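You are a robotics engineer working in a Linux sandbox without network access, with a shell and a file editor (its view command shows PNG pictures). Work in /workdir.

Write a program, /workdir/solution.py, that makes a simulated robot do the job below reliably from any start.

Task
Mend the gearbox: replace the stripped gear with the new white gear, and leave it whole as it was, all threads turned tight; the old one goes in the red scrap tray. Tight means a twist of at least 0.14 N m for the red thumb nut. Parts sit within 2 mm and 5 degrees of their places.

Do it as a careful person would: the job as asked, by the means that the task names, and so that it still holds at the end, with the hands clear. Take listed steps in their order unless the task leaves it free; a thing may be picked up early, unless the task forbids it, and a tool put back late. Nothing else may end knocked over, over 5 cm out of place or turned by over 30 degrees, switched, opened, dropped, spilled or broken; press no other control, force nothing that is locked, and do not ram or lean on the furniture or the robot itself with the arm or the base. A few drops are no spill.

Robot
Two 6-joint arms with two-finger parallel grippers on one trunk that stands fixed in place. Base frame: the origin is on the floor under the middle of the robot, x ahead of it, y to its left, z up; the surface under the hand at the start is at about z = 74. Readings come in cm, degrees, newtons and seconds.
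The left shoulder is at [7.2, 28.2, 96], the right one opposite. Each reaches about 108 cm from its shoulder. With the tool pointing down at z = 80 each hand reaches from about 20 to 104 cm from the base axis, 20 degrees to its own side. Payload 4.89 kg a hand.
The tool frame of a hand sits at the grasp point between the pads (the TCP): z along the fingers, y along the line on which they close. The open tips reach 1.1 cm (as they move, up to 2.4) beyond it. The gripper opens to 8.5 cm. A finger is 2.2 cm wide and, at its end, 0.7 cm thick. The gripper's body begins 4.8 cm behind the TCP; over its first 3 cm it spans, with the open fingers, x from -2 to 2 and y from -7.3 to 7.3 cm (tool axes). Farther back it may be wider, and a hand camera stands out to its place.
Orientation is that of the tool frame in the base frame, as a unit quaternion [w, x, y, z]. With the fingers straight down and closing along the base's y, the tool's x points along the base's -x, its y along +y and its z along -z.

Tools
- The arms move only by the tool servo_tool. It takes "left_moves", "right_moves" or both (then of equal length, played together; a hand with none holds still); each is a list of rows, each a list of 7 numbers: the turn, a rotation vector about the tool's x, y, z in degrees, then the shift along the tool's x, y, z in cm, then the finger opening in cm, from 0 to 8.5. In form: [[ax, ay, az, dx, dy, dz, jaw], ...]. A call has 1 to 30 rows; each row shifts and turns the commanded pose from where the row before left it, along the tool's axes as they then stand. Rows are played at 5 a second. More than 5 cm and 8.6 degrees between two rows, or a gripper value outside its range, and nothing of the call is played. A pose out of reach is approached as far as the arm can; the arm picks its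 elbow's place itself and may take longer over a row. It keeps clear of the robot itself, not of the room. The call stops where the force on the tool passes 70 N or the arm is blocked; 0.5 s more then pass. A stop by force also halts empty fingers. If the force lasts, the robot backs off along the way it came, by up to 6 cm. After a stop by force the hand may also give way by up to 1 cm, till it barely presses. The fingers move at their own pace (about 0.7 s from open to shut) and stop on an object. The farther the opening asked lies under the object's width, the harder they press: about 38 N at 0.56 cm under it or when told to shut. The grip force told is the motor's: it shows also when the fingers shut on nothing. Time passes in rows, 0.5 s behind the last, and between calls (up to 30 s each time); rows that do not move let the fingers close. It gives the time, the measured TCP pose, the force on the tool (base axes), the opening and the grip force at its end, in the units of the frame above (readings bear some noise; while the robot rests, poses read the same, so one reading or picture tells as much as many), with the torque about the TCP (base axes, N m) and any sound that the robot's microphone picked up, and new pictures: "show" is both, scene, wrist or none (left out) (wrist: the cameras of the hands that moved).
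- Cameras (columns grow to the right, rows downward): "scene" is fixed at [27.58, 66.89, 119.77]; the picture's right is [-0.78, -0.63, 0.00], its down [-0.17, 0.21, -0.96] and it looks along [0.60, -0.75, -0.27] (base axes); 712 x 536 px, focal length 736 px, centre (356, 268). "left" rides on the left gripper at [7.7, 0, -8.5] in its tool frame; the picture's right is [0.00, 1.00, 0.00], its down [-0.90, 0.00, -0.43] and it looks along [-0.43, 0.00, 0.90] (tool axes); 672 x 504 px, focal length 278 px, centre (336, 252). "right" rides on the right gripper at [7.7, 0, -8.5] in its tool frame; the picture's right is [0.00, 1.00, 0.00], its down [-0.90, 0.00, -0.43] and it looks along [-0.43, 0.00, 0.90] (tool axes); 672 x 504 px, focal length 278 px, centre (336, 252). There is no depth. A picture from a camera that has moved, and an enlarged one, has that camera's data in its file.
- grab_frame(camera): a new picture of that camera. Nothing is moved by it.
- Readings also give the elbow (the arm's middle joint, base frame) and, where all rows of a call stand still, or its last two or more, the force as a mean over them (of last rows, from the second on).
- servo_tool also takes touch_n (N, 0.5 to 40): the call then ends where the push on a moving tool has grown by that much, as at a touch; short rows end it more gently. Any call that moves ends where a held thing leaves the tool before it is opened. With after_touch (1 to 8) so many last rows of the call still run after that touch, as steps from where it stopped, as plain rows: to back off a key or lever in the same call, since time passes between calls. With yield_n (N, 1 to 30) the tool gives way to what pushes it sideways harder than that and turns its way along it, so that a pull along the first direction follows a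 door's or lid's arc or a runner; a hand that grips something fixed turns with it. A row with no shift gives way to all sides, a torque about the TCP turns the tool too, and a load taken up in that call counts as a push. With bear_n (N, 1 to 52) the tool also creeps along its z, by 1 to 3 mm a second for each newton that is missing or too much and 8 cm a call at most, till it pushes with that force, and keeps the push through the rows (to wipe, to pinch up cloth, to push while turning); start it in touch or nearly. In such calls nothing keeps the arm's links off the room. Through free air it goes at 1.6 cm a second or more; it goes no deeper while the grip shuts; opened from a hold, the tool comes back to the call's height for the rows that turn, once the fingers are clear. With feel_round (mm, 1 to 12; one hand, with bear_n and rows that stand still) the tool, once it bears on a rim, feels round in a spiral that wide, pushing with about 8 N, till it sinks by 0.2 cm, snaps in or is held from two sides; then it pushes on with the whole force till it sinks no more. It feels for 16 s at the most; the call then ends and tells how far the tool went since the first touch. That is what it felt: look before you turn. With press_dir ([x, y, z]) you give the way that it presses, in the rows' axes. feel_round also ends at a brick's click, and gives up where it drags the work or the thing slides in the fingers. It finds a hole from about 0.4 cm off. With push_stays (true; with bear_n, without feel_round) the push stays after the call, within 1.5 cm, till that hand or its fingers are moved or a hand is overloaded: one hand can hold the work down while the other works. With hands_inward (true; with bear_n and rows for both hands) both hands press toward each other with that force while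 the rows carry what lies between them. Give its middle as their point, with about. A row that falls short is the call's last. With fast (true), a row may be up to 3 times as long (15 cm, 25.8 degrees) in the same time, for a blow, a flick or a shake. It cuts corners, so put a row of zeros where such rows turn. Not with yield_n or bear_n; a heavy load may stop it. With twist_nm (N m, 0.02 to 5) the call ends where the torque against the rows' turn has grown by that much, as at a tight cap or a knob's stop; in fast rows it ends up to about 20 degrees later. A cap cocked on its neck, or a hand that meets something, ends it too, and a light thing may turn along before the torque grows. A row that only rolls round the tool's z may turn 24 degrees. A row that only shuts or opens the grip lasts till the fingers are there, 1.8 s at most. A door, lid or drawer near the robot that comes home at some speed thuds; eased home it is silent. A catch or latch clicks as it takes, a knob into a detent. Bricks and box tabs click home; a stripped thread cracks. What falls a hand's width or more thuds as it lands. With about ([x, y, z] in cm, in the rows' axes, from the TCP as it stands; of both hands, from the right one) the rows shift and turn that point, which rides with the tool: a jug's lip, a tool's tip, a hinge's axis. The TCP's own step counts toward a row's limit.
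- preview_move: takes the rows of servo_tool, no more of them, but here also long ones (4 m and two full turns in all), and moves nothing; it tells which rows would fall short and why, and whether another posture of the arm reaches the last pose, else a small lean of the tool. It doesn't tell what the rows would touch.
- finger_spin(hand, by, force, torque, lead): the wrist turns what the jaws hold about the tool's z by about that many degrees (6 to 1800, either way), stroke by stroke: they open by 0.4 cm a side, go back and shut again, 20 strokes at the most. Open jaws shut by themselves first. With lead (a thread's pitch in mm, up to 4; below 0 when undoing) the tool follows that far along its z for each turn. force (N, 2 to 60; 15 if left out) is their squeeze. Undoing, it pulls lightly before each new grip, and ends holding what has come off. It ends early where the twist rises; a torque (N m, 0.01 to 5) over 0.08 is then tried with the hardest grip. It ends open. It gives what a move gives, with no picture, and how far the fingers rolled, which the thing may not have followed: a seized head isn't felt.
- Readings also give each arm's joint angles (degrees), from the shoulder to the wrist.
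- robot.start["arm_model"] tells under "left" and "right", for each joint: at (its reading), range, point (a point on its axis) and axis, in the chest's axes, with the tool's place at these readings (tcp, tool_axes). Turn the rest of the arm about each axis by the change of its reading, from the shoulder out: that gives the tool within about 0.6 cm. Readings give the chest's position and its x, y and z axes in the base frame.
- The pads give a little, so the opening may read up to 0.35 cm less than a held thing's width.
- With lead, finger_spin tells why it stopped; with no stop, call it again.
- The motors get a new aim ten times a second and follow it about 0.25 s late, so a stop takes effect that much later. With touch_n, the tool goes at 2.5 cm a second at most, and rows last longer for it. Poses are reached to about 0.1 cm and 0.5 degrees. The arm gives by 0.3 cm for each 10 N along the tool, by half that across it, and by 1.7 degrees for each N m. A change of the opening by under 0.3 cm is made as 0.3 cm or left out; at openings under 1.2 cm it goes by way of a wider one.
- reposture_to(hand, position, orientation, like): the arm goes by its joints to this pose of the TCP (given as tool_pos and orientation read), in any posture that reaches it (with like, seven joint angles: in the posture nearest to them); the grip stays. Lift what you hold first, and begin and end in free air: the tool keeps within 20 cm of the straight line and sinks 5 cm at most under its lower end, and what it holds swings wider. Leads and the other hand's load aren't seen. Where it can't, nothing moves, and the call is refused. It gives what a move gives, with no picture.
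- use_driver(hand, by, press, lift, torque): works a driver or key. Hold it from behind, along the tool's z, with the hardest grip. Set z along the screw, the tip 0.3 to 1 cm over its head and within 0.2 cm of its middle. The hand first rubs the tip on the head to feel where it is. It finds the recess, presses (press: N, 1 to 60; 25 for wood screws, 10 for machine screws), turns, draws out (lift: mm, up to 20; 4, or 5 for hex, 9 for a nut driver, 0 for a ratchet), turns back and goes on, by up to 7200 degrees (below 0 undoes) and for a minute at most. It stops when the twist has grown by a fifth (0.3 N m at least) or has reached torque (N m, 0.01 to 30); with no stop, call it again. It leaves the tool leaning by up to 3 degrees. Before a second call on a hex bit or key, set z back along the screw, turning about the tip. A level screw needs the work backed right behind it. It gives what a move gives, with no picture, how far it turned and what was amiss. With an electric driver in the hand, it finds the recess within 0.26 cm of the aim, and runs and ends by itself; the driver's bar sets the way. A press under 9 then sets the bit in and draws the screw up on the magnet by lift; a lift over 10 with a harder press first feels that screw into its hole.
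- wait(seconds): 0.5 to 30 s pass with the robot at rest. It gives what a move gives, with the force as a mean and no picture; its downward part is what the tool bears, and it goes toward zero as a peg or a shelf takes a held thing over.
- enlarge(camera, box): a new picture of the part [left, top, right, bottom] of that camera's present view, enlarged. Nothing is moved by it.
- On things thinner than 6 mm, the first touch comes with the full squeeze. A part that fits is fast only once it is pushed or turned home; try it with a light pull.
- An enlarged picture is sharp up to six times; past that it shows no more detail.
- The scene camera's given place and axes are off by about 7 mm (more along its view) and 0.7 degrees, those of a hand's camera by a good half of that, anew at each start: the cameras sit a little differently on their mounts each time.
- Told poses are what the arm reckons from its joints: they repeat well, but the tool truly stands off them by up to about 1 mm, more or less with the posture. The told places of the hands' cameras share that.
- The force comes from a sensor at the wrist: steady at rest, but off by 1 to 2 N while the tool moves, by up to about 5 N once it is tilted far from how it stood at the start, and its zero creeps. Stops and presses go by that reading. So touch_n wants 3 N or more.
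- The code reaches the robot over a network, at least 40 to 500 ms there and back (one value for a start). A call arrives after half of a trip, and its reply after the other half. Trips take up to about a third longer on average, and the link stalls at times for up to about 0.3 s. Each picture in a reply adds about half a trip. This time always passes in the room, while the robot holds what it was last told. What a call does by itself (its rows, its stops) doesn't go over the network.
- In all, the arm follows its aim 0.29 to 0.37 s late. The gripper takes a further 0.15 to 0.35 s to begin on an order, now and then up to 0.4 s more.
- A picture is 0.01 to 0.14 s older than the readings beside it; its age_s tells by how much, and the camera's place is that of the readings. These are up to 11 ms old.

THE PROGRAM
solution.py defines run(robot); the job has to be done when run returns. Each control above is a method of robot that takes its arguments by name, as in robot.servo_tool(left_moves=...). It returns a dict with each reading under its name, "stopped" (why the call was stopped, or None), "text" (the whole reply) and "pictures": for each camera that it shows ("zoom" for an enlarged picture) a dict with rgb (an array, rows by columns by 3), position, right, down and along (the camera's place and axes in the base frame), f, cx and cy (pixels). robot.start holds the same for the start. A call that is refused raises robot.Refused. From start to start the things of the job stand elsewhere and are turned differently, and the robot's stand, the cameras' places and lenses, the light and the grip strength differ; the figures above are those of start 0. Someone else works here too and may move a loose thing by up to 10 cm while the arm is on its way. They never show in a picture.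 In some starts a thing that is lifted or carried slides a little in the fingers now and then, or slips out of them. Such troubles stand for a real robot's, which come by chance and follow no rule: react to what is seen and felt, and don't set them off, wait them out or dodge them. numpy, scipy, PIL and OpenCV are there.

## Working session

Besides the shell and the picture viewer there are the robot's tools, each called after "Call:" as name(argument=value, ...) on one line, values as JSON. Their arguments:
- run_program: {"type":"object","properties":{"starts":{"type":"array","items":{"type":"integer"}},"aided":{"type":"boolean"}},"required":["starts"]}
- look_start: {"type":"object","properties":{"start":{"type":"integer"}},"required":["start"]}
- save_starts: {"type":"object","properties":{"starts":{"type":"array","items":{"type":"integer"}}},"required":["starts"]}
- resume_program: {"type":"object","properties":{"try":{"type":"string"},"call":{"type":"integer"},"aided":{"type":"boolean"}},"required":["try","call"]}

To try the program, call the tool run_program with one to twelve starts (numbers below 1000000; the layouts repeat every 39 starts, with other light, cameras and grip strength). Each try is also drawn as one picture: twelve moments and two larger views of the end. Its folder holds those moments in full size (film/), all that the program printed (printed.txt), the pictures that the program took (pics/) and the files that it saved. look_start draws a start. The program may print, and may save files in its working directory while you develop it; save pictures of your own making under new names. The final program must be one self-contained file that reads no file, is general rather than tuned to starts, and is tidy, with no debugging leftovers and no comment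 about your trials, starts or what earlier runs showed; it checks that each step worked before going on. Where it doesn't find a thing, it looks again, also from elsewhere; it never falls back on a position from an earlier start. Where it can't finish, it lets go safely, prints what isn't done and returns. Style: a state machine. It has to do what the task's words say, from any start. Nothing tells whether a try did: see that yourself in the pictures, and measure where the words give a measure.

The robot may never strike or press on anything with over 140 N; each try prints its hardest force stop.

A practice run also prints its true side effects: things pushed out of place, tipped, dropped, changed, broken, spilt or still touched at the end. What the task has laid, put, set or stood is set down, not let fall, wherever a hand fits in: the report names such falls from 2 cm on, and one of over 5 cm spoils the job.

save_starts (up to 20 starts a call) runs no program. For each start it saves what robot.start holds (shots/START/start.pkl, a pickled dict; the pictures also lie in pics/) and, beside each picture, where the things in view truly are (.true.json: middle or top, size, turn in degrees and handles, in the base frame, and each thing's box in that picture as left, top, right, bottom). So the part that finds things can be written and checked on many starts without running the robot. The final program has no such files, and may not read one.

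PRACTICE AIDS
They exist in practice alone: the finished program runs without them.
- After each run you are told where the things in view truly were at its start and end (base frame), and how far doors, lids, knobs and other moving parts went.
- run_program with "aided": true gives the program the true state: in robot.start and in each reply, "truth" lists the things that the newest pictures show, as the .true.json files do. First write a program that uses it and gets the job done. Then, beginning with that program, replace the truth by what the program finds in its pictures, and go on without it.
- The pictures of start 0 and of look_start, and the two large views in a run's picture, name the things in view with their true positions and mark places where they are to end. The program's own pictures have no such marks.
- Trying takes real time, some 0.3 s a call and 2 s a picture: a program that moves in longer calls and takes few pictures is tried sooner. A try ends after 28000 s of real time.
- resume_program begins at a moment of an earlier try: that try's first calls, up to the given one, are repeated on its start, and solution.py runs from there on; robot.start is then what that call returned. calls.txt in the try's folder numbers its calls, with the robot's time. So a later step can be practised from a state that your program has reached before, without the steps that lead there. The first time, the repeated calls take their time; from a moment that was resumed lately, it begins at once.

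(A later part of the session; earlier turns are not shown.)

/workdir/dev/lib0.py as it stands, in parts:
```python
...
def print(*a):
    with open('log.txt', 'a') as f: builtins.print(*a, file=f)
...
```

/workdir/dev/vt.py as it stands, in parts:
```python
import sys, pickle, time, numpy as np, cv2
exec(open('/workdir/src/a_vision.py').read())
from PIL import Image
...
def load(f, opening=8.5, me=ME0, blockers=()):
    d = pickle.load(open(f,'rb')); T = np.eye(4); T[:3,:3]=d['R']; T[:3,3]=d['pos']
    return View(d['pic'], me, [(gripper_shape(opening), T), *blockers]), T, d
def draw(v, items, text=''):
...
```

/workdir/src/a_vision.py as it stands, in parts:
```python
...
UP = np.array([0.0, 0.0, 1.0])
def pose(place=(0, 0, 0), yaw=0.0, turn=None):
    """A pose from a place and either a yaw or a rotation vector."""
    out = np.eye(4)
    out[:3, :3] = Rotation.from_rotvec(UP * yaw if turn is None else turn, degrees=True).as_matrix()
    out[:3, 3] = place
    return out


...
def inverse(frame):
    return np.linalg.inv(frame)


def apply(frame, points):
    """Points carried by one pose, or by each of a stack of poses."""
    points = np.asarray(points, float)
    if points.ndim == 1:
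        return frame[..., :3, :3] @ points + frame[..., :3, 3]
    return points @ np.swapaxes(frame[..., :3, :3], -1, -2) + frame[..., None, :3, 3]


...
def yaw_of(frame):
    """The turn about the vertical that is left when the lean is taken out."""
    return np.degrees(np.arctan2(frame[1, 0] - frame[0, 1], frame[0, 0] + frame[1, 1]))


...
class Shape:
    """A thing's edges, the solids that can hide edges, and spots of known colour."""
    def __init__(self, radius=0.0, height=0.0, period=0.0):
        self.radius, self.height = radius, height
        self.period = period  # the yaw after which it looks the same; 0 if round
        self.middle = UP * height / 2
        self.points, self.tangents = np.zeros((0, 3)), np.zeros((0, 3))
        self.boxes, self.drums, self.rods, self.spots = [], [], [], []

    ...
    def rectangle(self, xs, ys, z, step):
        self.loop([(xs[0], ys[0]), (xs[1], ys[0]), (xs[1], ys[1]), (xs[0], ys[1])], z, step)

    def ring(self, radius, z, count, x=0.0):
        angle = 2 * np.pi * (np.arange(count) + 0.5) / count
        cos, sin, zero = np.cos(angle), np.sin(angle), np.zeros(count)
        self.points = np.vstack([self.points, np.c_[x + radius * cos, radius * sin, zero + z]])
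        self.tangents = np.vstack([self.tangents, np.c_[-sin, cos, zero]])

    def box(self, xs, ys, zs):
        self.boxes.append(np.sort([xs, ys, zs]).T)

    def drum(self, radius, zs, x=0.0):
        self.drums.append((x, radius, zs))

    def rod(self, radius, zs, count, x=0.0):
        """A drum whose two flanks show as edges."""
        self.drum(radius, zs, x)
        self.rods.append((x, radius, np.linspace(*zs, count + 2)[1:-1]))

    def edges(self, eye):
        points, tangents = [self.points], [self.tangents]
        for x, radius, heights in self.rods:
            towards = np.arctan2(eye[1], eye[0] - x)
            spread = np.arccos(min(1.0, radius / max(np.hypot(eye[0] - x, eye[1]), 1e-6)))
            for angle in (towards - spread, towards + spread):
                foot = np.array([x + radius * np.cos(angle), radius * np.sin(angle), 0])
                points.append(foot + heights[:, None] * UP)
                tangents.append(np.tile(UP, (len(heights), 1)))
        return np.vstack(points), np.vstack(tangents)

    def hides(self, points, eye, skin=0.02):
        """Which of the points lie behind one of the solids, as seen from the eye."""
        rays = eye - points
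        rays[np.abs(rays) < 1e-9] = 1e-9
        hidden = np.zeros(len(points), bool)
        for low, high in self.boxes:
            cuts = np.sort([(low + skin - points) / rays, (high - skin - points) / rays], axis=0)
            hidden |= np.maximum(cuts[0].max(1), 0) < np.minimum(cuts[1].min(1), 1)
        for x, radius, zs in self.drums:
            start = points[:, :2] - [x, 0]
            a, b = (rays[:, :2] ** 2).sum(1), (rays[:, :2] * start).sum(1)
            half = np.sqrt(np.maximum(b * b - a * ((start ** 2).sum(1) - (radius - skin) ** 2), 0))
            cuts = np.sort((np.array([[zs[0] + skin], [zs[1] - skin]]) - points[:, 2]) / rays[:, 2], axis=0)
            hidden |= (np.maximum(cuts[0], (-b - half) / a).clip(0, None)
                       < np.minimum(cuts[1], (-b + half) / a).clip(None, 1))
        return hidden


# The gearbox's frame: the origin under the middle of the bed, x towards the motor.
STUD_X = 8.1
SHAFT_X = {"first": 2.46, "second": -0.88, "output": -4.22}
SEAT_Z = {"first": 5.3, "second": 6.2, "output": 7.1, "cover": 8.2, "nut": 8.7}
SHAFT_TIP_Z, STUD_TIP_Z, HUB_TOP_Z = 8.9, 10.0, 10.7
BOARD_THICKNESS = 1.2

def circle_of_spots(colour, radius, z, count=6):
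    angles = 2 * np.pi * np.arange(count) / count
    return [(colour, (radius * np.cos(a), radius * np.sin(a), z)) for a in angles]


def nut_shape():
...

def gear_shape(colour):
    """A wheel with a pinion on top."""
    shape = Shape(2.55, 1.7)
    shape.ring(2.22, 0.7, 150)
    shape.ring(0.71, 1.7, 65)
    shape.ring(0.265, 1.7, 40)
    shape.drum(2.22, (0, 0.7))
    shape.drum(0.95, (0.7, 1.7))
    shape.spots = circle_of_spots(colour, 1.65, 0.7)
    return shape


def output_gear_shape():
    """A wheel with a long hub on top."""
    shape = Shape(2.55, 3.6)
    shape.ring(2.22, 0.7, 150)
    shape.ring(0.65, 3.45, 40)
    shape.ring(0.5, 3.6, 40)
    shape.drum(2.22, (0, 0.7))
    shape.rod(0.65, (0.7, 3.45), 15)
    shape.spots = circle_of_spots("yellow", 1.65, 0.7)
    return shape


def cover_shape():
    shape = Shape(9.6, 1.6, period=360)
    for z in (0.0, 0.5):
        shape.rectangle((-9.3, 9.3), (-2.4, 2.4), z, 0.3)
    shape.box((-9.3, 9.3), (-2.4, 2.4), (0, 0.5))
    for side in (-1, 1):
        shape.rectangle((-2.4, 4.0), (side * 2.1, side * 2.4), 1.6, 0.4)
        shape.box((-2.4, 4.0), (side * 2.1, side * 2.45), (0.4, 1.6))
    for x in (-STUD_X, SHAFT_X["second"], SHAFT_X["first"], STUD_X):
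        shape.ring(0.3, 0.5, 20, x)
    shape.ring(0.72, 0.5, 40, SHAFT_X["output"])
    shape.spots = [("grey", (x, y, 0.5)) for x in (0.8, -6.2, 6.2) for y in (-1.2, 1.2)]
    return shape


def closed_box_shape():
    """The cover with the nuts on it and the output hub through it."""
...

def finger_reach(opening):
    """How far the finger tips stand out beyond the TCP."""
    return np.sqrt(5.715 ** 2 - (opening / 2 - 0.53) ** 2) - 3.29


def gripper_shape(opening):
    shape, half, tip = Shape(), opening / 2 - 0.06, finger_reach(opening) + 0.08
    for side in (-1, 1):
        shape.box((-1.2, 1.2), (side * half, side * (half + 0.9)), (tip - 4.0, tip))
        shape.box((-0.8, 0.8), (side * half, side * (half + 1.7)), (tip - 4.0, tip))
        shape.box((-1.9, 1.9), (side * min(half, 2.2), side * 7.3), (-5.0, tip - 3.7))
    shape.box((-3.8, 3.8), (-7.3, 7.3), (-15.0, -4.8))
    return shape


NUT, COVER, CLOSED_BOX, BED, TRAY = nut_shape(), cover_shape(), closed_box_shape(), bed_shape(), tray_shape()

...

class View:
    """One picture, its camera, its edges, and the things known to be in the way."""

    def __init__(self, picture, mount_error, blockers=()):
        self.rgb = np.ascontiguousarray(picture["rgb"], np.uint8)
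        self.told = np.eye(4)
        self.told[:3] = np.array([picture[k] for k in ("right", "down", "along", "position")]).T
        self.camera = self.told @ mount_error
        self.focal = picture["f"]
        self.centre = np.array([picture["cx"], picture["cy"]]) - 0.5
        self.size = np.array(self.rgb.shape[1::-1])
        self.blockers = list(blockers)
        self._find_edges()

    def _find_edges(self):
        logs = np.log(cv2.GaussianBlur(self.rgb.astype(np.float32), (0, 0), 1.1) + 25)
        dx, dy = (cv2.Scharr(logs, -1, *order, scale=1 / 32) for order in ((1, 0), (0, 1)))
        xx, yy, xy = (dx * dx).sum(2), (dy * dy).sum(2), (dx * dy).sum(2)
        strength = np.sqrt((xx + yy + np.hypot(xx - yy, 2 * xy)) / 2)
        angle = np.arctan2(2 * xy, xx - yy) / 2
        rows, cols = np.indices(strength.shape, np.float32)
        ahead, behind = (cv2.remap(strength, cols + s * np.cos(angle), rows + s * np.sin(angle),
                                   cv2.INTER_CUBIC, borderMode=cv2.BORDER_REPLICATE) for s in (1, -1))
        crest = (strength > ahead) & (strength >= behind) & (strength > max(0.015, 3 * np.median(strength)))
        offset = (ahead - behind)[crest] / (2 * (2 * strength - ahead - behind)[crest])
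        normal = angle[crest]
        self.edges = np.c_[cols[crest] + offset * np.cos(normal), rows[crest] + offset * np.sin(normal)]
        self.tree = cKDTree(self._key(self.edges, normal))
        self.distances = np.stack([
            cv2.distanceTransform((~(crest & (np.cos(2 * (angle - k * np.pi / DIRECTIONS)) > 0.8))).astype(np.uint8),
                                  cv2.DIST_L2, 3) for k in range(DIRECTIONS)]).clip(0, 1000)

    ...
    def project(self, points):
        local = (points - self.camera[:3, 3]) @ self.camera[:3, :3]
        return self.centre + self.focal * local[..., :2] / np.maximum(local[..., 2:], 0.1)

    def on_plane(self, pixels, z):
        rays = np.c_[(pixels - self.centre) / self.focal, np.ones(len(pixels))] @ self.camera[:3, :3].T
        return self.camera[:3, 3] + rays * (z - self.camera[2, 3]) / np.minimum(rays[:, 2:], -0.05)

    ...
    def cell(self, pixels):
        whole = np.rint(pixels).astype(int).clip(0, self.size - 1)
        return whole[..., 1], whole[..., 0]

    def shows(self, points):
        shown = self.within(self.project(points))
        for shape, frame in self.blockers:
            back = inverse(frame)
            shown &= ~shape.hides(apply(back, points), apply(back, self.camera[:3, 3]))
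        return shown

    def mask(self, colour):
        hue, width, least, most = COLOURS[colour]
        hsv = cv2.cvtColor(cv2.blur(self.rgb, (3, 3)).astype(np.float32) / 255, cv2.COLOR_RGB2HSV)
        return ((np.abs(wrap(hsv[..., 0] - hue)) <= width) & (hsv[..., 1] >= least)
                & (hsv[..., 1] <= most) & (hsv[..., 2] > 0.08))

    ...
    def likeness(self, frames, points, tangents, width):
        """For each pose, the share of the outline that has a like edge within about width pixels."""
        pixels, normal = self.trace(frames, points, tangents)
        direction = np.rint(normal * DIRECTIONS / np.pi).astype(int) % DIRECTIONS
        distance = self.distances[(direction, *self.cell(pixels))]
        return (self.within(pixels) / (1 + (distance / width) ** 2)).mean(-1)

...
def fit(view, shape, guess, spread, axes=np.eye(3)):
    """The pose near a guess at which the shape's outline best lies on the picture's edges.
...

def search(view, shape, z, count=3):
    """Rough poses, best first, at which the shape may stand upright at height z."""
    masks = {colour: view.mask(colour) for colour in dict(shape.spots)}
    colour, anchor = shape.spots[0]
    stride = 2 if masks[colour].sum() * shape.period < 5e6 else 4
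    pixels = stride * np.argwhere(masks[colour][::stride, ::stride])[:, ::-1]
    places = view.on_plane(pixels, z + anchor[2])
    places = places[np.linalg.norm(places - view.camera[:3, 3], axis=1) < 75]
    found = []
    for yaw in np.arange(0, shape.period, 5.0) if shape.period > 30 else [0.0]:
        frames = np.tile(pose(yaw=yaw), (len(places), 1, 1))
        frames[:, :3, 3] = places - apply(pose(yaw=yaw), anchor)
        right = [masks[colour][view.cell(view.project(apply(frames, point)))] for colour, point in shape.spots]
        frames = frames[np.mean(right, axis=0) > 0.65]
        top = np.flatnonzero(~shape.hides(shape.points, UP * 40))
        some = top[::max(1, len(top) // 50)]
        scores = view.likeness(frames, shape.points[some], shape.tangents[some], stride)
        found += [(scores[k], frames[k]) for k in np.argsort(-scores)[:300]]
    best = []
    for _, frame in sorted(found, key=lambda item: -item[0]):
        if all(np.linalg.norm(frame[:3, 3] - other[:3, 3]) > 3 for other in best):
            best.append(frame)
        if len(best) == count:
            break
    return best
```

View /workdir/pics/a.png

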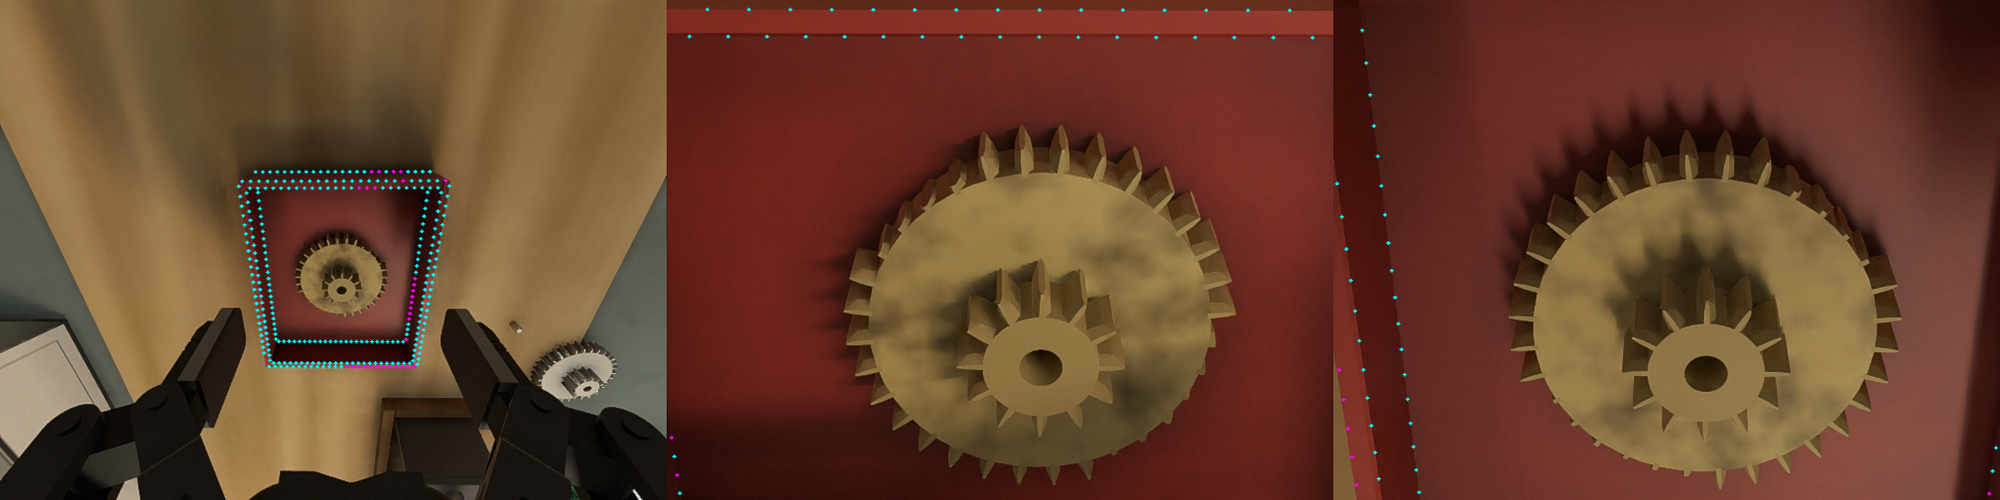

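```bash
cd /workdir && python - <<'E'
import re
s=open('src/a_vision.py').read()
a=s.index('def gear_shape'); b=s.index('def finger_reach')
s=s[:a]+'''def gear_shape(colour):
    """A wheel with a pinion on top."""
    shape = Shape(2.55, 1.7)
    shape.ring(2.217, 0.8, 150)
    shape.ring(0.718, 1.7, 65)
    shape.ring(0.26, 1.7, 40)
    shape.drum(2.217, (0, 0.8))
    shape.drum(0.95, (0.7, 1.7))
    shape.spots = circle_of_spots(colour, 1.65, 0.8)
    return shape


def output_gear_shape():
    """A wheel with a long hub on top."""
    shape = Shape(2.55, 3.6)
    shape.ring(2.217, 0.8, 150)
    shape.ring(0.65, 3.45, 40)
    shape.ring(0.5, 3.6, 40)
    shape.drum(2.217, (0, 0.8))
    shape.rod(0.65, (0.7, 3.45), 15)
    shape.spots = circle_of_spots("yellow", 1.65, 0.8)
    return shape


def cover_shape():
    shape = Shape(9.6, 1.5, period=360)
    for z in (0.0, 0.5):
        shape.rectangle((-9.32, 9.32), (-2.41, 2.41), z, 0.3)
    shape.box((-9.32, 9.32), (-2.41, 2.41), (0, 0.5))
    for side in (-1, 1):
        shape.rectangle((-2.35, 3.88), (side * 2.02, side * 2.41), 1.5, 0.4)
        shape.box((-2.4, 3.95), (side * 2.02, side * 2.45), (0.4, 1.5))
    for x in (-STUD_X, SHAFT_X["second"], SHAFT_X["first"], STUD_X):
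        shape.ring(0.3, 0.5, 20, x)
    shape.ring(0.7, 0.5, 40, SHAFT_X["output"])
    shape.spots = [("grey", (x, y, 0.5)) for x in (0.8, -6.2, 6.2) for y in (-1.2, 1.2)]
    return shape


def closed_box_shape():
    """The cover with the nuts on it and the output hub through it."""
    shape = cover_shape()
    shape.spots = [("red", (x, y, 1.9)) for y in (0.6, -0.6) for x in (STUD_X, -STUD_X)]
    shape.spots += [("yellow", (SHAFT_X["output"], 0, 2.3)), ("grey", (0.8, 0, 0.5))]
    for x in (-STUD_X, STUD_X):
        shape.ring(1.07, 1.9, 40, x)
        shape.drum(1.07, (0.4, 1.9), x)
    shape.rod(0.65, (0.4, 2.35), 8, SHAFT_X["output"])
    return shape


def bed_shape():
    shape = Shape(9.8, 10.0, period=360)
    shape.rectangle((-9.3, 9.3), (-2.89, 2.89), 5.0, 0.3)
    shape.box((-9.3, 9.3), (-2.89, 2.89), (0, 5.0))
    shape.ring(0.72, 6.08, 40, MOTOR_X)
    shape.drum(0.95, (5.0, 6.08), MOTOR_X)
    for x in (-STUD_X, STUD_X):
        shape.rod(0.6, (5.0, SEAT_Z["cover"]), 8, x)
        shape.ring(0.6, SEAT_Z["cover"], 30, x)
        shape.rod(0.247, (SEAT_Z["cover"], STUD_TIP_Z - 0.15), 10, x)
        shape.ring(0.15, STUD_TIP_Z, 10, x)
    for name, x in SHAFT_X.items():
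        shape.ring(0.51, SEAT_Z[name], 20, x)
        shape.rod(0.25, (SEAT_Z[name], SHAFT_TIP_Z - 0.12), 6, x)
        shape.ring(0.25, SHAFT_TIP_Z - 0.12, 16, x)
        shape.ring(0.13, SHAFT_TIP_Z, 10, x)
    return shape


def tray_shape():
    shape = Shape(7.1, 2.2, period=180)
    for x, y, z in ((5.5, 4.5, 0.0), (5.5, 4.5, 2.2), (5.2, 4.2, 2.2), (5.2, 4.2, TRAY_FLOOR)):
        shape.rectangle((-x, x), (-y, y), z, 0.4)
    shape.box((-5.5, 5.5), (-4.5, 4.5), (0, TRAY_FLOOR))
    for side in (-1, 1):
        shape.box((-5.5, 5.5), (side * 4.2, side * 4.5), (0, 2.2))
        shape.box((side * 5.2, side * 5.5), (-4.5, 4.5), (0, 2.2))
    shape.spots = [("red", (x, y, 1.3)) for x in (-3.8, 3.8) for y in (0, -2.8, 2.8)]
    return shape


'''+s[b:]
s=s.replace("STUD_X = 8.1\n","STUD_X, MOTOR_X = 8.1, 5.8\n").replace("BOARD_THICKNESS = 1.2","BOARD_THICKNESS, TRAY_FLOOR = 1.2, 0.4")
open('src/a_vision.py','w').write(s)
E
python dev/t1.py | cut -c1-120
cat > dev/t3.py <<'E'
exec(open('/workdir/dev/vt.py').read())
import json
from scipy.spatial.transform import Rotation as Rot
def truth(s):
    T={}
    for c in ['scene','left','right']:
        for t in json.load(open(f'shots/{s}/pics/000_{c}.true.json'))['things']: T[t['name']]=t
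    return T
def sview(s,c):
    d=pickle.load(open(f'shots/{s}/start.pkl','rb')); w,x,y,z=d[c+'_orientation']; T=pose(d[c+'_tool_pos']); T[:3,:3]=Rot.from_quat([x,y,z,w]).as_matrix()
    return View(d['pictures'][c],np.eye(4),[(gripper_shape(8.5),T)])
if __name__=='__main__':
  W=gear_shape('grey')
  for s in range(26):
    T=truth(s); v=sview(s,'right'); out=[]
    for n,sh,z in [('gearbox cover',CLOSED_BOX,83.4),('red scrap tray',TRAY,75.2),('white gear',W,75.0)]:
        if n not in T: continue
        p=np.array(T[n].get('centre',T[n].get('top'))); t0=time.time(); c=search(v,sh,z); 
        f=[fit(v,sh,k,[.3,.3,.3,0,0,3 if sh.period else 0]) for k in c]
        out.append(f"{n[-5:]} {int(v.shows(p[None])[0])} "+' '.join(f"{np.linalg.norm(k[:2,3]-p[:2]):.1f}/{sc:.2f}" for k,sc in f)+f" {time.time()-t0:.1f}s")
    print(s,' | '.join(out))
E
python dev/t3.py
```

```text
nutA 0 [64.618 31.907 73.993] yaw 6.2 axis [ 0.03  -0.154] 0.87 1.0 0.15 0.24
nutA 90 [64.598 31.913 74.011] yaw 6.1 axis [ 0.141 -0.137] 0.89 1.0 0.11 0.19
nutB 0 [64.445 25.018 73.998] yaw -0.0 axis [0.041 0.234] 0.87 1.0 0.1 0.2
nutB 90 [64.425 24.979 74.008] yaw 0.0 axis [-0.031 -0.028] 0.87 1.0 0.09 0.19
green 0 [64.361  7.846 74.041] yaw 0.0 axis [ 0.223 -0.068] 0.84 1.0 0.09 0.19
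green 90 [64.37   7.851 74.038] yaw 0.0 axis [-0.111  0.187] 0.84 1.0 0.09 0.18
yellow 0 [64.426 16.889 74.018] yaw 0.0 axis [ 0.199 -0.   ] 0.78 1.0 0.08 0.2
yellow 90 [64.433 16.883 74.042] yaw 0.0 axis [0.027 0.04 ] 0.82 1.0 0.09 0.2
cover 0 [55.472 18.009 74.021] yaw 89.9 axis [ 0.043 -0.006] 0.96 1.0 0.08 0.19
cover 90 [55.493 18.013 74.052] yaw 89.9 axis [-0.814  0.114] 0.96 1.0 0.08 0.19
nutA held [ 0.191 -0.042 -2.681] yaw 6.0 axis [0.341 0.144] 0.88 1.0
nutA held [ 0.034  0.084 -2.688] yaw 6.0 axis [0.461 0.124] 0.81 1.0
nutA held [ 0.134  0.111 -2.702] yaw 6.3 axis [0.05  0.638] 0.82 1.0
nutB held [ 0.123 -0.03  -2.715] yaw 0.1 axis [ 0.194 -0.017] 0.9 1.0
nutB held [-0.046  0.082 -2.69 ] yaw 0.2 axis [0.377 0.125] 0.86 1.0
nutB held [-0.013  0.08  -2.754] yaw -0.5 axis [-0.062  0.477] 0.86 1.0
green held [-0.019  0.089 -3.362] yaw -0.0 axis [-0.141 -0.382] 0.84 0.5
green held [-0.034  0.102 -3.318] yaw -0.0 axis [ 0.159 -0.236] 0.81 1.0
green held [-0.022  0.071 -3.294] yaw -0.0 axis [0.31  0.102] 0.82 0.5
yellow held [ 0.011  0.112 -3.711] yaw 0.0 axis [ 0.022 -0.391] 0.74 1.0
yellow held [ 0.028  0.099 -3.736] yaw 0.0 axis [ 0.167 -0.195] 0.66 1.0
yellow held [ 0.084  0.057 -3.704] yaw 0.0 axis [0.48  0.333] 0.74 1.0
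cover held [ 0.087  0.076 -2.356] yaw -0.1 axis [ 0.281 -0.158] 0.83 1.0
cover held [ 0.057  0.079 -2.293] yaw -0.1 axis [0.423 0.402] 0.9 1.0
cover held [ 0.099  0.045 -2.362] yaw -0.3 axis [0.014 0.313] 0.86 1.0
after_green_0 [80.445  3.947 75.211] yaw 89.9 axis [0. 0.] 0.7999927954768813
afterz_green_90 [80.429  3.945 75.238] yaw 89.9 axis [0. 0.] 0.8857438284310291
0 cover 1 11.0/0.36 33.6/0.25 33.9/0.23 0.8s |  tray 1 0.8/0.74 30.2/0.37 1.9/0.59 0.7s |  gear 1 0.6/0.73 46.7/0.00 13.7/0.80 0.9s
1 cover 0 0.1/0.80 17.0/0.32 33.8/0.18 0.7s |  tray 1 0.3/0.76 31.3/0.33 2.1/0.61 0.6s |  gear 1 0.2/0.79 31.3/0.67 19.9/0.51 1.1s
2 cover 1 0.7/0.75 16.2/0.31 32.3/0.18 0.8s |  tray 1 0.7/0.70 30.6/0.31 2.3/0.40 0.8s |  gear 1 0.5/0.85 41.7/0.00 42.1/0.50 0.9s
3 cover 1 11.9/0.40 27.9/0.00 35.3/0.25 0.6s |  tray 1 0.5/0.77 2.5/0.66 1.8/0.51 0.7s |  gear 1 0.4/0.75 33.0/0.39 30.3/0.00 1.0s
4 cover 1 0.4/0.75 15.8/0.24 36.4/0.20 0.9s |  tray 1 0.3/0.67 3.1/0.37 28.7/0.27 0.9s |  gear 1 0.3/0.85 41.6/0.00 43.2/0.00 0.8s
5 cover 1 0.7/0.70 10.7/0.29 16.3/0.31 0.8s |  tray 1 0.9/0.63 3.1/0.35 27.9/0.26 0.8s |  gear 1 0.6/0.69 50.9/0.00 47.3/0.00 0.8s
6 cover 0 32.0/0.29 15.4/0.34 0.4s |  tray 0 0.4/0.00 3.0/0.44 3.2/0.00 0.2s |  gear 1 0.5/0.77 21.1/0.00 36.0/0.00 0.7s
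7 cover 0 16.7/0.00 12.4/0.30 17.3/0.16 0.4s |  tray 0 1.7/0.00 3.7/0.00 4.3/0.00 0.2s |  gear 1 1.4/0.69 18.9/0.00 27.7/0.00 0.9s
8 cover 0 0.5/0.71 16.2/0.30 5.8/0.26 0.7s |  tray 1 0.5/0.71 29.3/0.42 32.2/0.32 0.7s |  gear 1 0.4/0.74 28.5/0.00 24.3/0.00 0.8s
9 cover 0 0.4/0.63 16.4/0.36 33.1/0.23 0.7s |  tray 1 0.1/0.62 27.7/0.38 29.8/0.34 0.7s |  gear 1 0.6/0.70 44.0/0.00 35.3/0.43 1.1s
10 cover 1 0.2/0.77 16.2/0.36 35.2/0.21 0.8s |  tray 1 0.4/0.70 3.2/0.44 31.3/0.34 0.7s |  gear 1 0.5/0.86 41.9/0.00 24.2/0.62 1.0s
11 cover 1 0.9/0.55 17.4/0.31 11.2/0.30 0.8s |  tray 1 0.9/0.61 28.1/0.34 2.9/0.43 0.8s |  gear 1 0.9/0.65 42.8/0.00 43.6/0.00 0.8s
12 cover 1 0.4/0.73 16.7/0.32 12.4/0.35 0.8s |  tray 1 0.4/0.73 1.8/0.66 29.1/0.32 0.8s |  gear 1 0.3/0.80 22.5/0.97 40.5/0.00 0.9s
13 cover 1 0.6/0.78 18.6/0.39 35.3/0.22 0.8s |  tray 1 1.9/0.52 29.7/0.26 2.7/0.44 0.8s |  gear 1 0.6/0.66 25.7/0.49 37.7/0.00 1.0s
14 cover 1 0.7/0.54 33.3/0.21 35.7/0.23 0.8s |  tray 1 0.3/0.66 2.3/0.66 5.5/0.32 0.8s |  gear 1 0.5/0.65 40.7/0.00 31.9/0.00 0.8s
15 cover 1 11.0/0.31 34.1/0.27 33.6/0.19 0.8s |  tray 1 0.3/0.65 2.2/0.56 28.1/0.34 0.8s |  gear 1 0.3/0.77 42.6/0.00 42.4/0.00 0.9s
16 cover 1 0.0/0.78 15.9/0.25 16.0/0.32 0.9s |  tray 1 0.1/0.70 2.8/0.32 30.2/0.27 0.9s |  gear 1 0.3/0.88 24.0/0.47 42.7/0.00 0.9s
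17 cover 1 0.7/0.75 16.4/0.32 35.4/0.21 0.9s |  tray 1 0.5/0.75 3.2/0.42 28.8/0.34 0.9s |  gear 1 0.7/0.85 39.1/0.00 37.2/0.52 0.9s
18 cover 0 16.7/0.00 32.7/0.24 0.3s |  tray 0 0.5/0.00 3.7/0.47 2.5/0.00 0.4s |  gear 1 0.5/0.71 14.4/0.00 18.8/0.00 0.8s
19 cover 0 0.4/0.62 16.4/0.23 33.1/0.21 0.8s |  tray 1 0.1/0.66 29.7/0.32 27.8/0.37 0.7s |  gear 1 0.4/0.73 40.9/0.73 33.7/0.00 0.9s
20 cover 0 11.0/0.00 4.0/0.21 0.3s |  tray 0 55.6/0.50 57.1/0.52 61.0/0.33 0.6s |  gear 1 0.1/0.76 27.8/0.00 41.4/0.00 0.8s
21 cover 0 15.4/0.00 10.2/0.50 32.5/0.20 0.5s |  tray 0 0.7/0.00 26.9/0.42 30.3/0.39 0.5s |  gear 1 1.7/0.72 64.9/0.00 7.8/0.59 0.9s
22 cover 1 0.2/0.77 16.5/0.32 36.5/0.23 0.9s |  tray 1 0.1/0.72 28.6/0.33 3.1/0.47 0.8s |  gear 1 0.7/0.91 23.5/0.45 69.4/0.00 0.9s
23 cover 1 0.2/0.78 11.0/0.29 9.0/0.36 0.9s |  tray 1 0.2/0.68 28.2/0.37 28.9/0.27 0.9s |  gear 1 0.5/0.93 49.1/0.00 41.9/0.38 1.0s
24 cover 1 0.4/0.76 8.8/0.32 4.2/0.28 0.9s |  tray 1 0.5/0.68 31.8/0.29 3.1/0.30 1.0s |  gear 1 0.7/0.93 48.2/0.00 44.7/0.00 0.7s
25 cover 0 11.1/0.37 34.3/0.22 33.3/0.22 0.8s |  tray 1 0.8/0.70 30.9/0.32 29.7/0.39 0.7s |  gear 1 0.9/0.86 17.0/0.47 39.7/0.44 1.1s
```

```bash
cd /workdir && cat > dev/t2.py <<'E'
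exec(open('/workdir/dev/vt.py').read())
import glob,os
def go(fs):
    A=[];b=[];RR=[]
    for f in fs:
        d=pickle.load(open(f,'rb')); p=d['pic']; C=np.eye(4); C[:3]=np.array([p[k] for k in ('right','down','along','position')]).T
        A.append(np.c_[np.eye(3),d['R']]); b.append(C[:3,3]-d['pos']); RR.append(d['R'].T@C[:3,:3])
    A=np.vstack(A); b=np.concatenate(b); x=np.linalg.lstsq(A,b,rcond=1e-2)[0]
    R=Rotation.from_matrix(RR)
    print(x,(A@x-b).reshape(-1,3).std(0), R.mean().as_matrix()[:,2], (R*R.mean().inv()).as_rotvec(degrees=True).std(0), p['position'],p['along'])
go([f'runs/005_start0/cL{k}_w.pkl' for k in range(10)])
for s in (2,9,11): go(glob.glob(f'runs/007_start{s}/cR*_w.pkl'))
go(glob.glob('runs/008_start0/after*pkl')+glob.glob('runs/008_start0/nut*pkl')+[f'runs/005_start0/cL{k}_w.pkl' for k in range(10)])
E
python dev/t2.py; sed -n '/^def run/,$p' runs/005_start0/solution.py; head -c 1500 runs/010_start9/calls.txt; ls runs/010_start9/pics | head; du -sh runs/*
```

```text
[-0.061  0.082  0.025  7.685 -0.005 -8.439] [0.011 0.017 0.02 ] [-0.431  0.     0.903] [0.049 0.051 0.032] [78.31  3.97 99.47] [ 0.431  0.004 -0.902]
[-0.036  0.063  4.266  7.693 -0.033 -4.26 ] [0.025 0.024 0.018] [-0.43   0.001  0.903] [0.065 0.061 0.042] [ 63.75   3.97 100.5 ] [ 0.43  -0.002 -0.903]
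[ 0.065  0.029  4.265  7.694 -0.019 -4.277] [0.017 0.026 0.018] [-0.431  0.001  0.902] [0.057 0.072 0.051] [ 68.79   3.91 100.58] [ 0.43  -0.002 -0.903]
[-0.063 -0.041  4.255  7.681 -0.034 -4.261] [0.015 0.013 0.013] [-0.43  -0.001  0.903] [0.035 0.044 0.052] [ 68.79  -6.14 100.46] [ 0.43  -0.    -0.903]
[-0.062  0.083  0.029  7.682 -0.003 -8.443] [0.017 0.015 0.017] [-0.43   0.     0.903] [0.053 0.051 0.038] [78.31  3.97 99.47] [ 0.431  0.004 -0.902]
def run(robot):
    L, R = Arm(robot, 'left'), Arm(robot, 'right')
    t0 = time.time()
    calib(L, 'L')
    print('REAL', time.time() - t0)
    exact(L, [80.5, 12, 90], down(-150), jaw=3.2)
    z = 86.6
    exact(L, [80.5, 12, z], down(-150), step=1.5)
    for k in range(10):
        L.jaw = 1.2
        L.play([[0,0,0,0,0,0,1.2]] * 3)
        L.play(roll(-300, 1.2) + [[0,0,0,0,0,0,1.2]] * 2)
        if k >= 5:
            L.play([[0,0,0,0,0,-0.2,1.2]] + [[0,0,0,0,0,0,1.2]] * 3)
            tr(zoom(L, f'u{k}', [80.5, 12, 85.2], 2), 'nut')
            if abs(L.last['left_mean force'][2]) < 2.0: break
            L.play([[0,0,0,0,0,0.2,1.2]])
        L.jaw = 3.0
        L.play([[0,0,0,0,0,0,3.0]] + roll(300, 3.0))
        z += 0.066
        L.go([80.5, 12, z], down(-150))
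    print('REAL', time.time() - t0)
1 2.7 s servo_tool
2 4.5 s servo_tool
3 6.7 s servo_tool
4 8.1 s servo_tool
5 9.4 s servo_tool
6 10.8 s servo_tool
7 12.2 s servo_tool
8 13.5 s servo_tool
9 14.9 s servo_tool
10 15.1 s enlarge
11 19.0 s servo_tool
12 43.9 s finger_spin
13 44.0 s enlarge
14 46.8 s servo_tool
15 48.2 s servo_tool
16 49.5 s servo_tool
17 50.9 s servo_tool
18 52.2 s servo_tool
19 53.6 s servo_tool
20 55.0 s servo_tool
21 55.2 s enlarge
22 56.9 s servo_tool
23 61.7 s servo_tool
24 62.0 s enlarge
25 68.6 s servo_tool
26 68.8 s enlarge
27 70.7 s servo_tool
28 72.3 s servo_tool
29 73.9 s servo_tool
30 75.5 s servo_tool
31 77.1 s servo_tool
32 78.7 s servo_tool
33 80.2 s servo_tool
34 81.8 s servo_tool
35 83.4 s servo_tool
36 85.0 s servo_tool
37 86.7 s servo_tool
38 89.1 s servo_tool
39 90.7 s servo_tool
40 92.2 s servo_tool
41 93.8 s servo_tool
42 95.4 s servo_tool
43 95.6 s enlarge
44 98.1 s servo_tool
45 100.3 s servo_tool
46 102.5 s servo_tool
47 104.6 s servo_tool
48 106.8 s servo_tool
49 109.0 s servo_tool
50 111.2 s servo_tool
51 113.3 s servo_tool
52 113.5 s enlarge
53 116.1 s servo_tool
54 117.9 s servo_tool
000_left.json
000_left.png
000_right.json
000_right.png
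000_scene.json
000_scene.png
012_zoom.json
012_zoom.png
017_zoom.json
017_zoom.png
24M	runs/003_start0
18M	runs/004_start0
57M	runs/005_start0
4.9M	runs/006_start11
4.9M	runs/006_start2
4.9M	runs/006_start4
5.0M	runs/006_start9
50M	runs/007_start11
54M	runs/007_start2
56M	runs/007_start9
109M	runs/008_start0
120M	runs/008_start9
77M	runs/009_start0
10M	runs/010_start9
```

```bash
cd /workdir && python - <<'E'
s=open('src/a_vision.py').read()
# composite shapes
s=s.replace('''    def edges(self, eye):''','''    def add(self, other, place):
        """Take in another shape that stands on the x axis."""
        x, _, z = place
        self.points = np.vstack([self.points, other.points + place])
        self.tangents = np.vstack([self.tangents, other.tangents])
        self.boxes += [box + place for box in other.boxes]
        self.drums += [(at + x, radius, np.add(zs, z)) for at, radius, zs in other.drums]
        self.rods += [(at + x, radius, zs + z) for at, radius, zs in other.rods]

    def edges(self, eye):''')
s=s.replace('''        return hidden

''','''        return hidden

    def distance(self, points):
        """How near the points come to the boxes."""
        return min(np.linalg.norm(points - points.clip(low, high), axis=1).min() for low, high in self.boxes)

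''',1)
a=s.index('def gripper_shape'); b=s.index('NUT, COVER, CLOSED_BOX')
s=s[:a]+'''def hand_shape(opening):
    """The gripper and its camera in the hand's frame: the origin at the TCP, z towards the wrist."""
    shape, half, tip = Shape(), opening / 2 - 0.06, -finger_reach(opening) - 0.08
    for side in (-1, 1):
        shape.box((-1.2, 1.2), (side * half, side * (half + 0.9)), (tip, tip + 4.0))
        shape.box((-0.8, 0.8), (side * half, side * (half + 1.7)), (tip + 0.3, tip + 4.0))
        shape.box((-1.9, 1.9), (side * min(half, 2.2), side * (half + 2.8)), (tip + 3.7, 5.0))
        shape.box((-1.9, 1.9), (side * min(half, 1.5), side * 7.3), (tip + 5.0, 5.0))
    shape.box((-2.2, 2.2), (-7.3, 7.3), (4.8, 7.8))
    shape.box((-3.8, 3.8), (-7.3, 7.3), (7.0, 15.0))
    return shape


def camera_shape():
    shape = Shape()
    shape.box((-11.5, 0), (-2.5, 2.5), (7.0, 14.0))
    return shape


'''+s[b:]
s=s.replace("NUT, COVER, CLOSED_BOX, BED, TRAY = nut_shape(), cover_shape(), closed_box_shape(), bed_shape(), tray_shape()","NUT, COVER, CAMERA = nut_shape(), cover_shape(), camera_shape()")
s=s.replace('''    def __init__(self, picture, mount_error, blockers=()):
        self.rgb = np.ascontiguousarray(picture["rgb"], np.uint8)
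        self.told = np.eye(4)
        self.told[:3] = np.array([picture[k] for k in ("right", "down", "along", "position")]).T
        self.camera = self.told @ mount_error
''','''    def __init__(self, picture, camera, blockers):
        self.rgb = np.ascontiguousarray(picture["rgb"], np.uint8)
        self.told, self.camera = told_camera(picture), camera
''')
s=s.replace('''class View:''','''def told_camera(picture):
    camera = np.eye(4)
    camera[:3] = np.array([picture[key] for key in ("right", "down", "along", "position")]).T
    return camera


class View:''')
s=s.replace('''        self.tree = cKDTree(''','''        self.edge_tangents, self.edge_strengths = np.c_[-np.sin(normal), np.cos(normal)], strength[crest]
        self.tree = cKDTree(''')
a=s.index('def search')
s=s[:a]+'''def search(view, shape, z, allowed, count=3):
    """Rough poses, best first, at which the shape may stand upright at height z.

    Each of some points of its outline is tried on each of the picture's stronger edges.
    allowed tells for an array of places which of them come into question.
    """
    masks = {colour: view.mask(colour) for colour in dict(shape.spots)}
    top = np.flatnonzero(~shape.hides(shape.points, UP * 40))
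    some = top[np.linspace(0, len(top) - 1, 50).astype(int)]
    strong = np.argsort(-view.edge_strengths)[:8000]
    pixels, steps = np.tile(view.edges[strong], (2, 1)), np.kron([[0.1], [-0.1]], view.edge_tangents[strong])
    found = []
    for anchor, tangent in zip(shape.points[some[::4]], shape.tangents[some[::4]]):
        places = view.on_plane(pixels, z + anchor[2])
        along = view.on_plane(pixels + steps, z + anchor[2]) - places
        yaws = np.arctan2(along[:, 1], along[:, 0]) - np.arctan2(tangent[1], tangent[0])
        frames = np.tile(np.eye(4), (len(places), 1, 1))
        frames[:, :3, :3] = Rotation.from_rotvec(yaws[:, None] * UP).as_matrix()
        frames[:, :3, 3] = places - apply(frames, anchor)
        frames = frames[allowed(frames[:, :3, 3])]
        right = [masks[colour][view.cell(view.project(apply(frames, point)))] for colour, point in shape.spots]
        frames = frames[np.mean(right, axis=0) > 0.65]
        scores = view.likeness(frames, shape.points[some], shape.tangents[some], 2)
        found += [(scores[k], frames[k]) for k in np.argsort(-scores)[:200]]
    best = []
    for score, frame in sorted(found, key=lambda item: -item[0]):
        if score > 0.3 and all(np.linalg.norm(frame[:3, 3] - other[:3, 3]) > 3 for other in best):
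            best.append(frame)
        if len(best) == count:
            break
    return best
'''
open('src/a_vision.py','w').write(s)
s=open('dev/vt.py').read()
s=s.replace("return View(d['pic'], me, [(gripper_shape(opening), T), *blockers]), T, d","return View(d['pic'], told_camera(d['pic'])@me, [(hand_shape(opening), T@pose(turn=[0,180,0])), *blockers]), T, d")
open('dev/vt.py','w').write(s)
s=open('dev/t3.py').read()
s=s.replace("return View(d['pictures'][c],np.eye(4),[(gripper_shape(8.5),T)])","return View(d['pictures'][c],told_camera(d['pictures'][c]),[(hand_shape(8.5),T@pose(turn=[0,180,0]))])")
s=s.replace("  W=gear_shape('grey')","  W=gear_shape('grey'); CLOSED_BOX=closed_box_shape(); TRAY=tray_shape(); ok=lambda p:(abs(p[:,1])<45)&(p[:,0]<105)").replace("search(v,sh,z)","search(v,sh,z,ok)").replace("range(26)","range(0,26,2)")
s+='''
  for f in ['yellow_full','green_full','cover_full']:
    v=load(f'runs/008_start0/{f}.pkl')[0]
    for n,sh in (('cover',COVER),('nut',NUT),('yel',output_gear_shape()),('green',gear_shape('green'))):
        t0=time.time(); c=search(v,sh,74.4,ok); print(f,n,[(k[:2,3].round(1).tolist(),round(yaw_of(k))) for k in c],round(time.time()-t0,1))
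'''
open('dev/t3.py','w').write(s)
E
python dev/t3.py; python -c "
import pickle
d=pickle.load(open('shots/0/start.pkl','rb')); print(d['arm_model']['right'])"
```

```text
0 cover 1 33.5/0.26 0.4s |  tray 1 0.8/0.73 1.9/0.59 29.1/0.34 0.7s |  gear 1 0.7/0.73 46.4/0.00 35.7/0.49 0.8s
2 cover 1 0.7/0.75 16.1/0.31 0.6s |  tray 1 0.7/0.70 2.4/0.40 28.5/0.28 0.7s |  gear 1 0.5/0.85 42.2/0.50 40.8/0.51 0.9s
4 cover 1 0.3/0.74 15.8/0.24 0.5s |  tray 1 0.3/0.67 3.1/0.37 2.1/0.30 0.7s |  gear 1 0.3/0.85 21.9/0.41 27.2/0.33 0.9s
6 cover 0 32.2/0.25 15.6/0.31 0.6s |  tray 1 0.4/0.78 2.3/0.57 3.7/0.41 0.7s |  gear 1 0.6/0.78 26.6/0.00 35.8/0.00 0.9s
8 cover 0 0.5/0.68 16.3/0.22 0.5s |  tray 1 0.6/0.72 0.8/0.52 2.6/0.30 0.7s |  gear 1 0.5/0.74 24.1/0.00 14.9/0.38 0.7s
10 cover 1 0.2/0.77 16.5/0.34 0.6s |  tray 1 0.3/0.70 3.3/0.44 29.7/0.27 0.7s |  gear 1 0.5/0.87 56.7/0.39 24.3/0.63 1.0s
12 cover 1 0.4/0.73 16.2/0.33 36.9/0.22 0.8s |  tray 1 0.4/0.73 3.0/0.47 2.2/0.50 0.7s |  gear 1 0.3/0.80 22.6/0.97 42.0/0.48 1.0s
14 cover 1 0.8/0.53 35.4/0.21 0.6s |  tray 1 0.3/0.66 2.3/0.66 5.4/0.32 0.7s |  gear 1 0.5/0.65 42.6/0.52 36.1/0.75 0.8s
16 cover 1 0.0/0.78 16.0/0.34 0.6s |  tray 1 0.1/0.70 2.2/0.34 3.3/0.30 0.7s |  gear 1 0.3/0.88 24.0/0.48 67.9/0.00 0.9s
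18 cover 0 17.4/0.37 1.6/0.00 0.4s |  tray 1 0.5/0.72 3.2/0.59 2.3/0.48 0.7s |  gear 1 0.4/0.71 19.9/0.00 13.6/0.00 0.9s
20 cover 0 0.2/0.63 0.3s |  tray 0  0.1s |  gear 1 0.1/0.76 29.5/0.47 34.3/0.00 1.0s
22 cover 1 0.2/0.78 16.8/0.30 0.6s |  tray 1 0.1/0.72 3.1/0.48 2.0/0.44 0.7s |  gear 1 0.7/0.91 23.5/0.46 27.8/0.43 1.0s
24 cover 1 0.4/0.76 8.7/0.30 0.6s |  tray 1 0.5/0.67 2.9/0.30 28.9/0.25 0.7s |  gear 1 0.7/0.93 48.3/0.00 44.8/0.53 1.0s
yellow_full cover [([55.7, 17.9], 90), ([41.2, 37.5], -48), ([39.3, 39.8], -49)] 1.5
yellow_full nut [([64.5, 24.6], -2), ([64.6, 31.3], 167)] 0.2
yellow_full yel [([64.4, 16.7], 122)] 0.2
yellow_full green [] 0.2
green_full cover [([55.7, 17.5], 90), ([40.9, 28.8], 130), ([55.8, 21.5], -90)] 1.2
green_full nut [([64.5, 24.3], 155)] 0.2
green_full yel [([64.4, 16.5], 67)] 0.2
green_full green [([64.4, 7.6], 54)] 0.2
cover_full cover [([55.5, 17.9], 90), ([30.2, 39.1], 134), ([55.5, 14.5], 90)] 1.7
cover_full nut [([64.4, 31.4], -114)] 0.2
cover_full yel [] 0.2
cover_full green [] 0.2
{'at': [5.4, 4.97, 0.0, 87.57, 92.52, 90.01, 5.41], 'range': [[-170.0, 170.0], [-95.0, 112.0], [0.0, 0.0], [2.0, 164.0], [-66.0, 273.0], [-170.0, 170.0], [-175.0, 175.0]], 'point': [[6.0, -42.0, 0.0], [4.7, -28.26, 0.0], [4.7, -28.26, 0.0], [9.6, -40.96, 42.34], [48.59, -37.27, 40.6], [47.39, -24.63, 40.6], [57.34, -23.69, 30.6]], 'axis': [[0.0, 0.0, 1.0], [-0.0942, 0.9956, 0.0], [0.0, 0.0, 0.0], [-0.0942, 0.9956, 0.0], [0.0942, -0.9956, 0.0], [-0.9956, -0.0942, 0.0004], [-0.0004, -0.0002, -1.0]], 'slides': [False, False, False, False, False, False, False], 'tcp': [57.34, -23.69, 16.39], 'tool_axes': [[-1.0, 0.0001, 0.0004], [0.0001, 1.0, -0.0002], [-0.0004, -0.0002, -1.0]]}
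```

```bash
cd /workdir && cat > dev/calsim.py <<'E'
exec(open('/workdir/dev/vt.py').read())
FL=pose(turn=[0,180,0]); M=np.eye(4); M[:3]=np.array([[0,1,0],[-.903,0,-.43],[-.43,0,.903],[7.7,0,-8.45]]).T; M=FL@M
def ev(poses, both=True):
    N=np.array([[0,8.1,0],[0,-8.1,0.]]); obs=[]
    for yaw,lean,t in poses:
        H=pose(N[0],turn=lean)@pose(yaw=yaw)@pose(t); C=H@M
        for j in range(2 if both else 1):
            q=apply(inverse(C),N[j]); u=q[:2]/q[2]*278
            if q[2]>0 and abs(u[0])<290 and abs(u[1])<215 and not hand_shape(8.5).hides(apply(inverse(H),N[j:j+1]+[[0,0,0],[1,0,0],[-1,0,0],[0,1,0],[0,-1,0]]),M[:3,3]).any(): obs.append((C,j))
    def f(x):
        o=[]
        for C,j in obs:
            q=apply(inverse(C@pose(x[:3],turn=x[3:6])),N[j]+x[6+3*j:9+3*j]); z=apply(inverse(C),N[j])[2]; o+=list(q[:2]/q[2]*z/0.015)
        return np.r_[o,x[:6]/.5,x[6:]/2]
    def g(x): return np.r_[apply(M@pose(x[:3],turn=x[3:6])@inverse(M),[[0,0,-3],[0,5,-7]]).ravel()]
    J=np.array([(f(e*1e-4)-f(e*0))/1e-4 for e in np.eye(12)]).T; G=np.array([(g(e*1e-4)-g(e*0))/1e-4 for e in np.eye(12)]).T
    print(len(poses),[j for _,j in obs],np.sqrt(np.diag(G@np.linalg.inv(J.T@J)@G.T)))
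Z=(0,0,0)
P=[(0,Z,(8,-8,13)),(0,(0,-20,0),(0,0,6)),(0,(0,12,0),(8,6,9)),(110,(20,0,0),(0,0,6)),(110,Z,(8,-5,6)),(-110,(-20,0,0),(0,0,6)),(-110,Z,(8,5,6))]
ev(P); ev(P,False)
P=[(-120,(-20,0,0),(0,0,6)),(-90,Z,(7,7,6)),(0,(0,-20,0),(0,0,6)),(0,Z,(0,0,18)),(90,Z,(7,-7,6)),(120,(20,0,0),(0,0,6))]
ev(P); ev(P,False)
P=[(-120,(-20,0,0),(0,0,6)),(-90,Z,(7,-7,6)),(0,(0,-20,0),(0,0,6)),(0,Z,(0,0,18)),(90,Z,(7,7,6)),(120,(20,0,0),(0,0,6))]
ev(P); ev(P,False)
P=[(-120,(0,-20,0),(0,0,6)),(-90,Z,(7,-7,6)),(0,(22,-8,0),(0,0,6)),(0,Z,(-2,0,18)),(0,(-22,-8,0),(0,0,6)),(90,Z,(7,7,6)),(120,Z,(0,0,6))]
ev(P); ev(P,False)
E
python dev/calsim.py
```

```text
7 [0, 1, 0, 1, 0, 0, 0, 0, 1, 0, 1] [0.01  0.01  0.044 0.008 0.007 0.044]
7 [0, 0, 0, 0, 0, 0, 0] [0.017 0.012 0.058 0.01  0.007 0.056]
6 [0, 0, 0, 1, 0, 1, 0, 0] [0.013 0.011 0.087 0.011 0.007 0.087]
6 [0, 0, 0, 0, 0, 0] [0.013 0.011 0.094 0.011 0.007 0.095]
6 [0, 0, 0, 1, 0, 1, 0, 0] [0.012 0.011 0.048 0.012 0.008 0.047]
6 [0, 0, 0, 0, 0, 0] [0.013 0.011 0.054 0.012 0.008 0.055]
7 [0, 0, 0, 0, 1, 0, 1, 0, 0] [0.011 0.01  0.029 0.011 0.007 0.029]
7 [0, 0, 0, 0, 0, 0, 0] [0.011 0.01  0.029 0.011 0.007 0.029]
```

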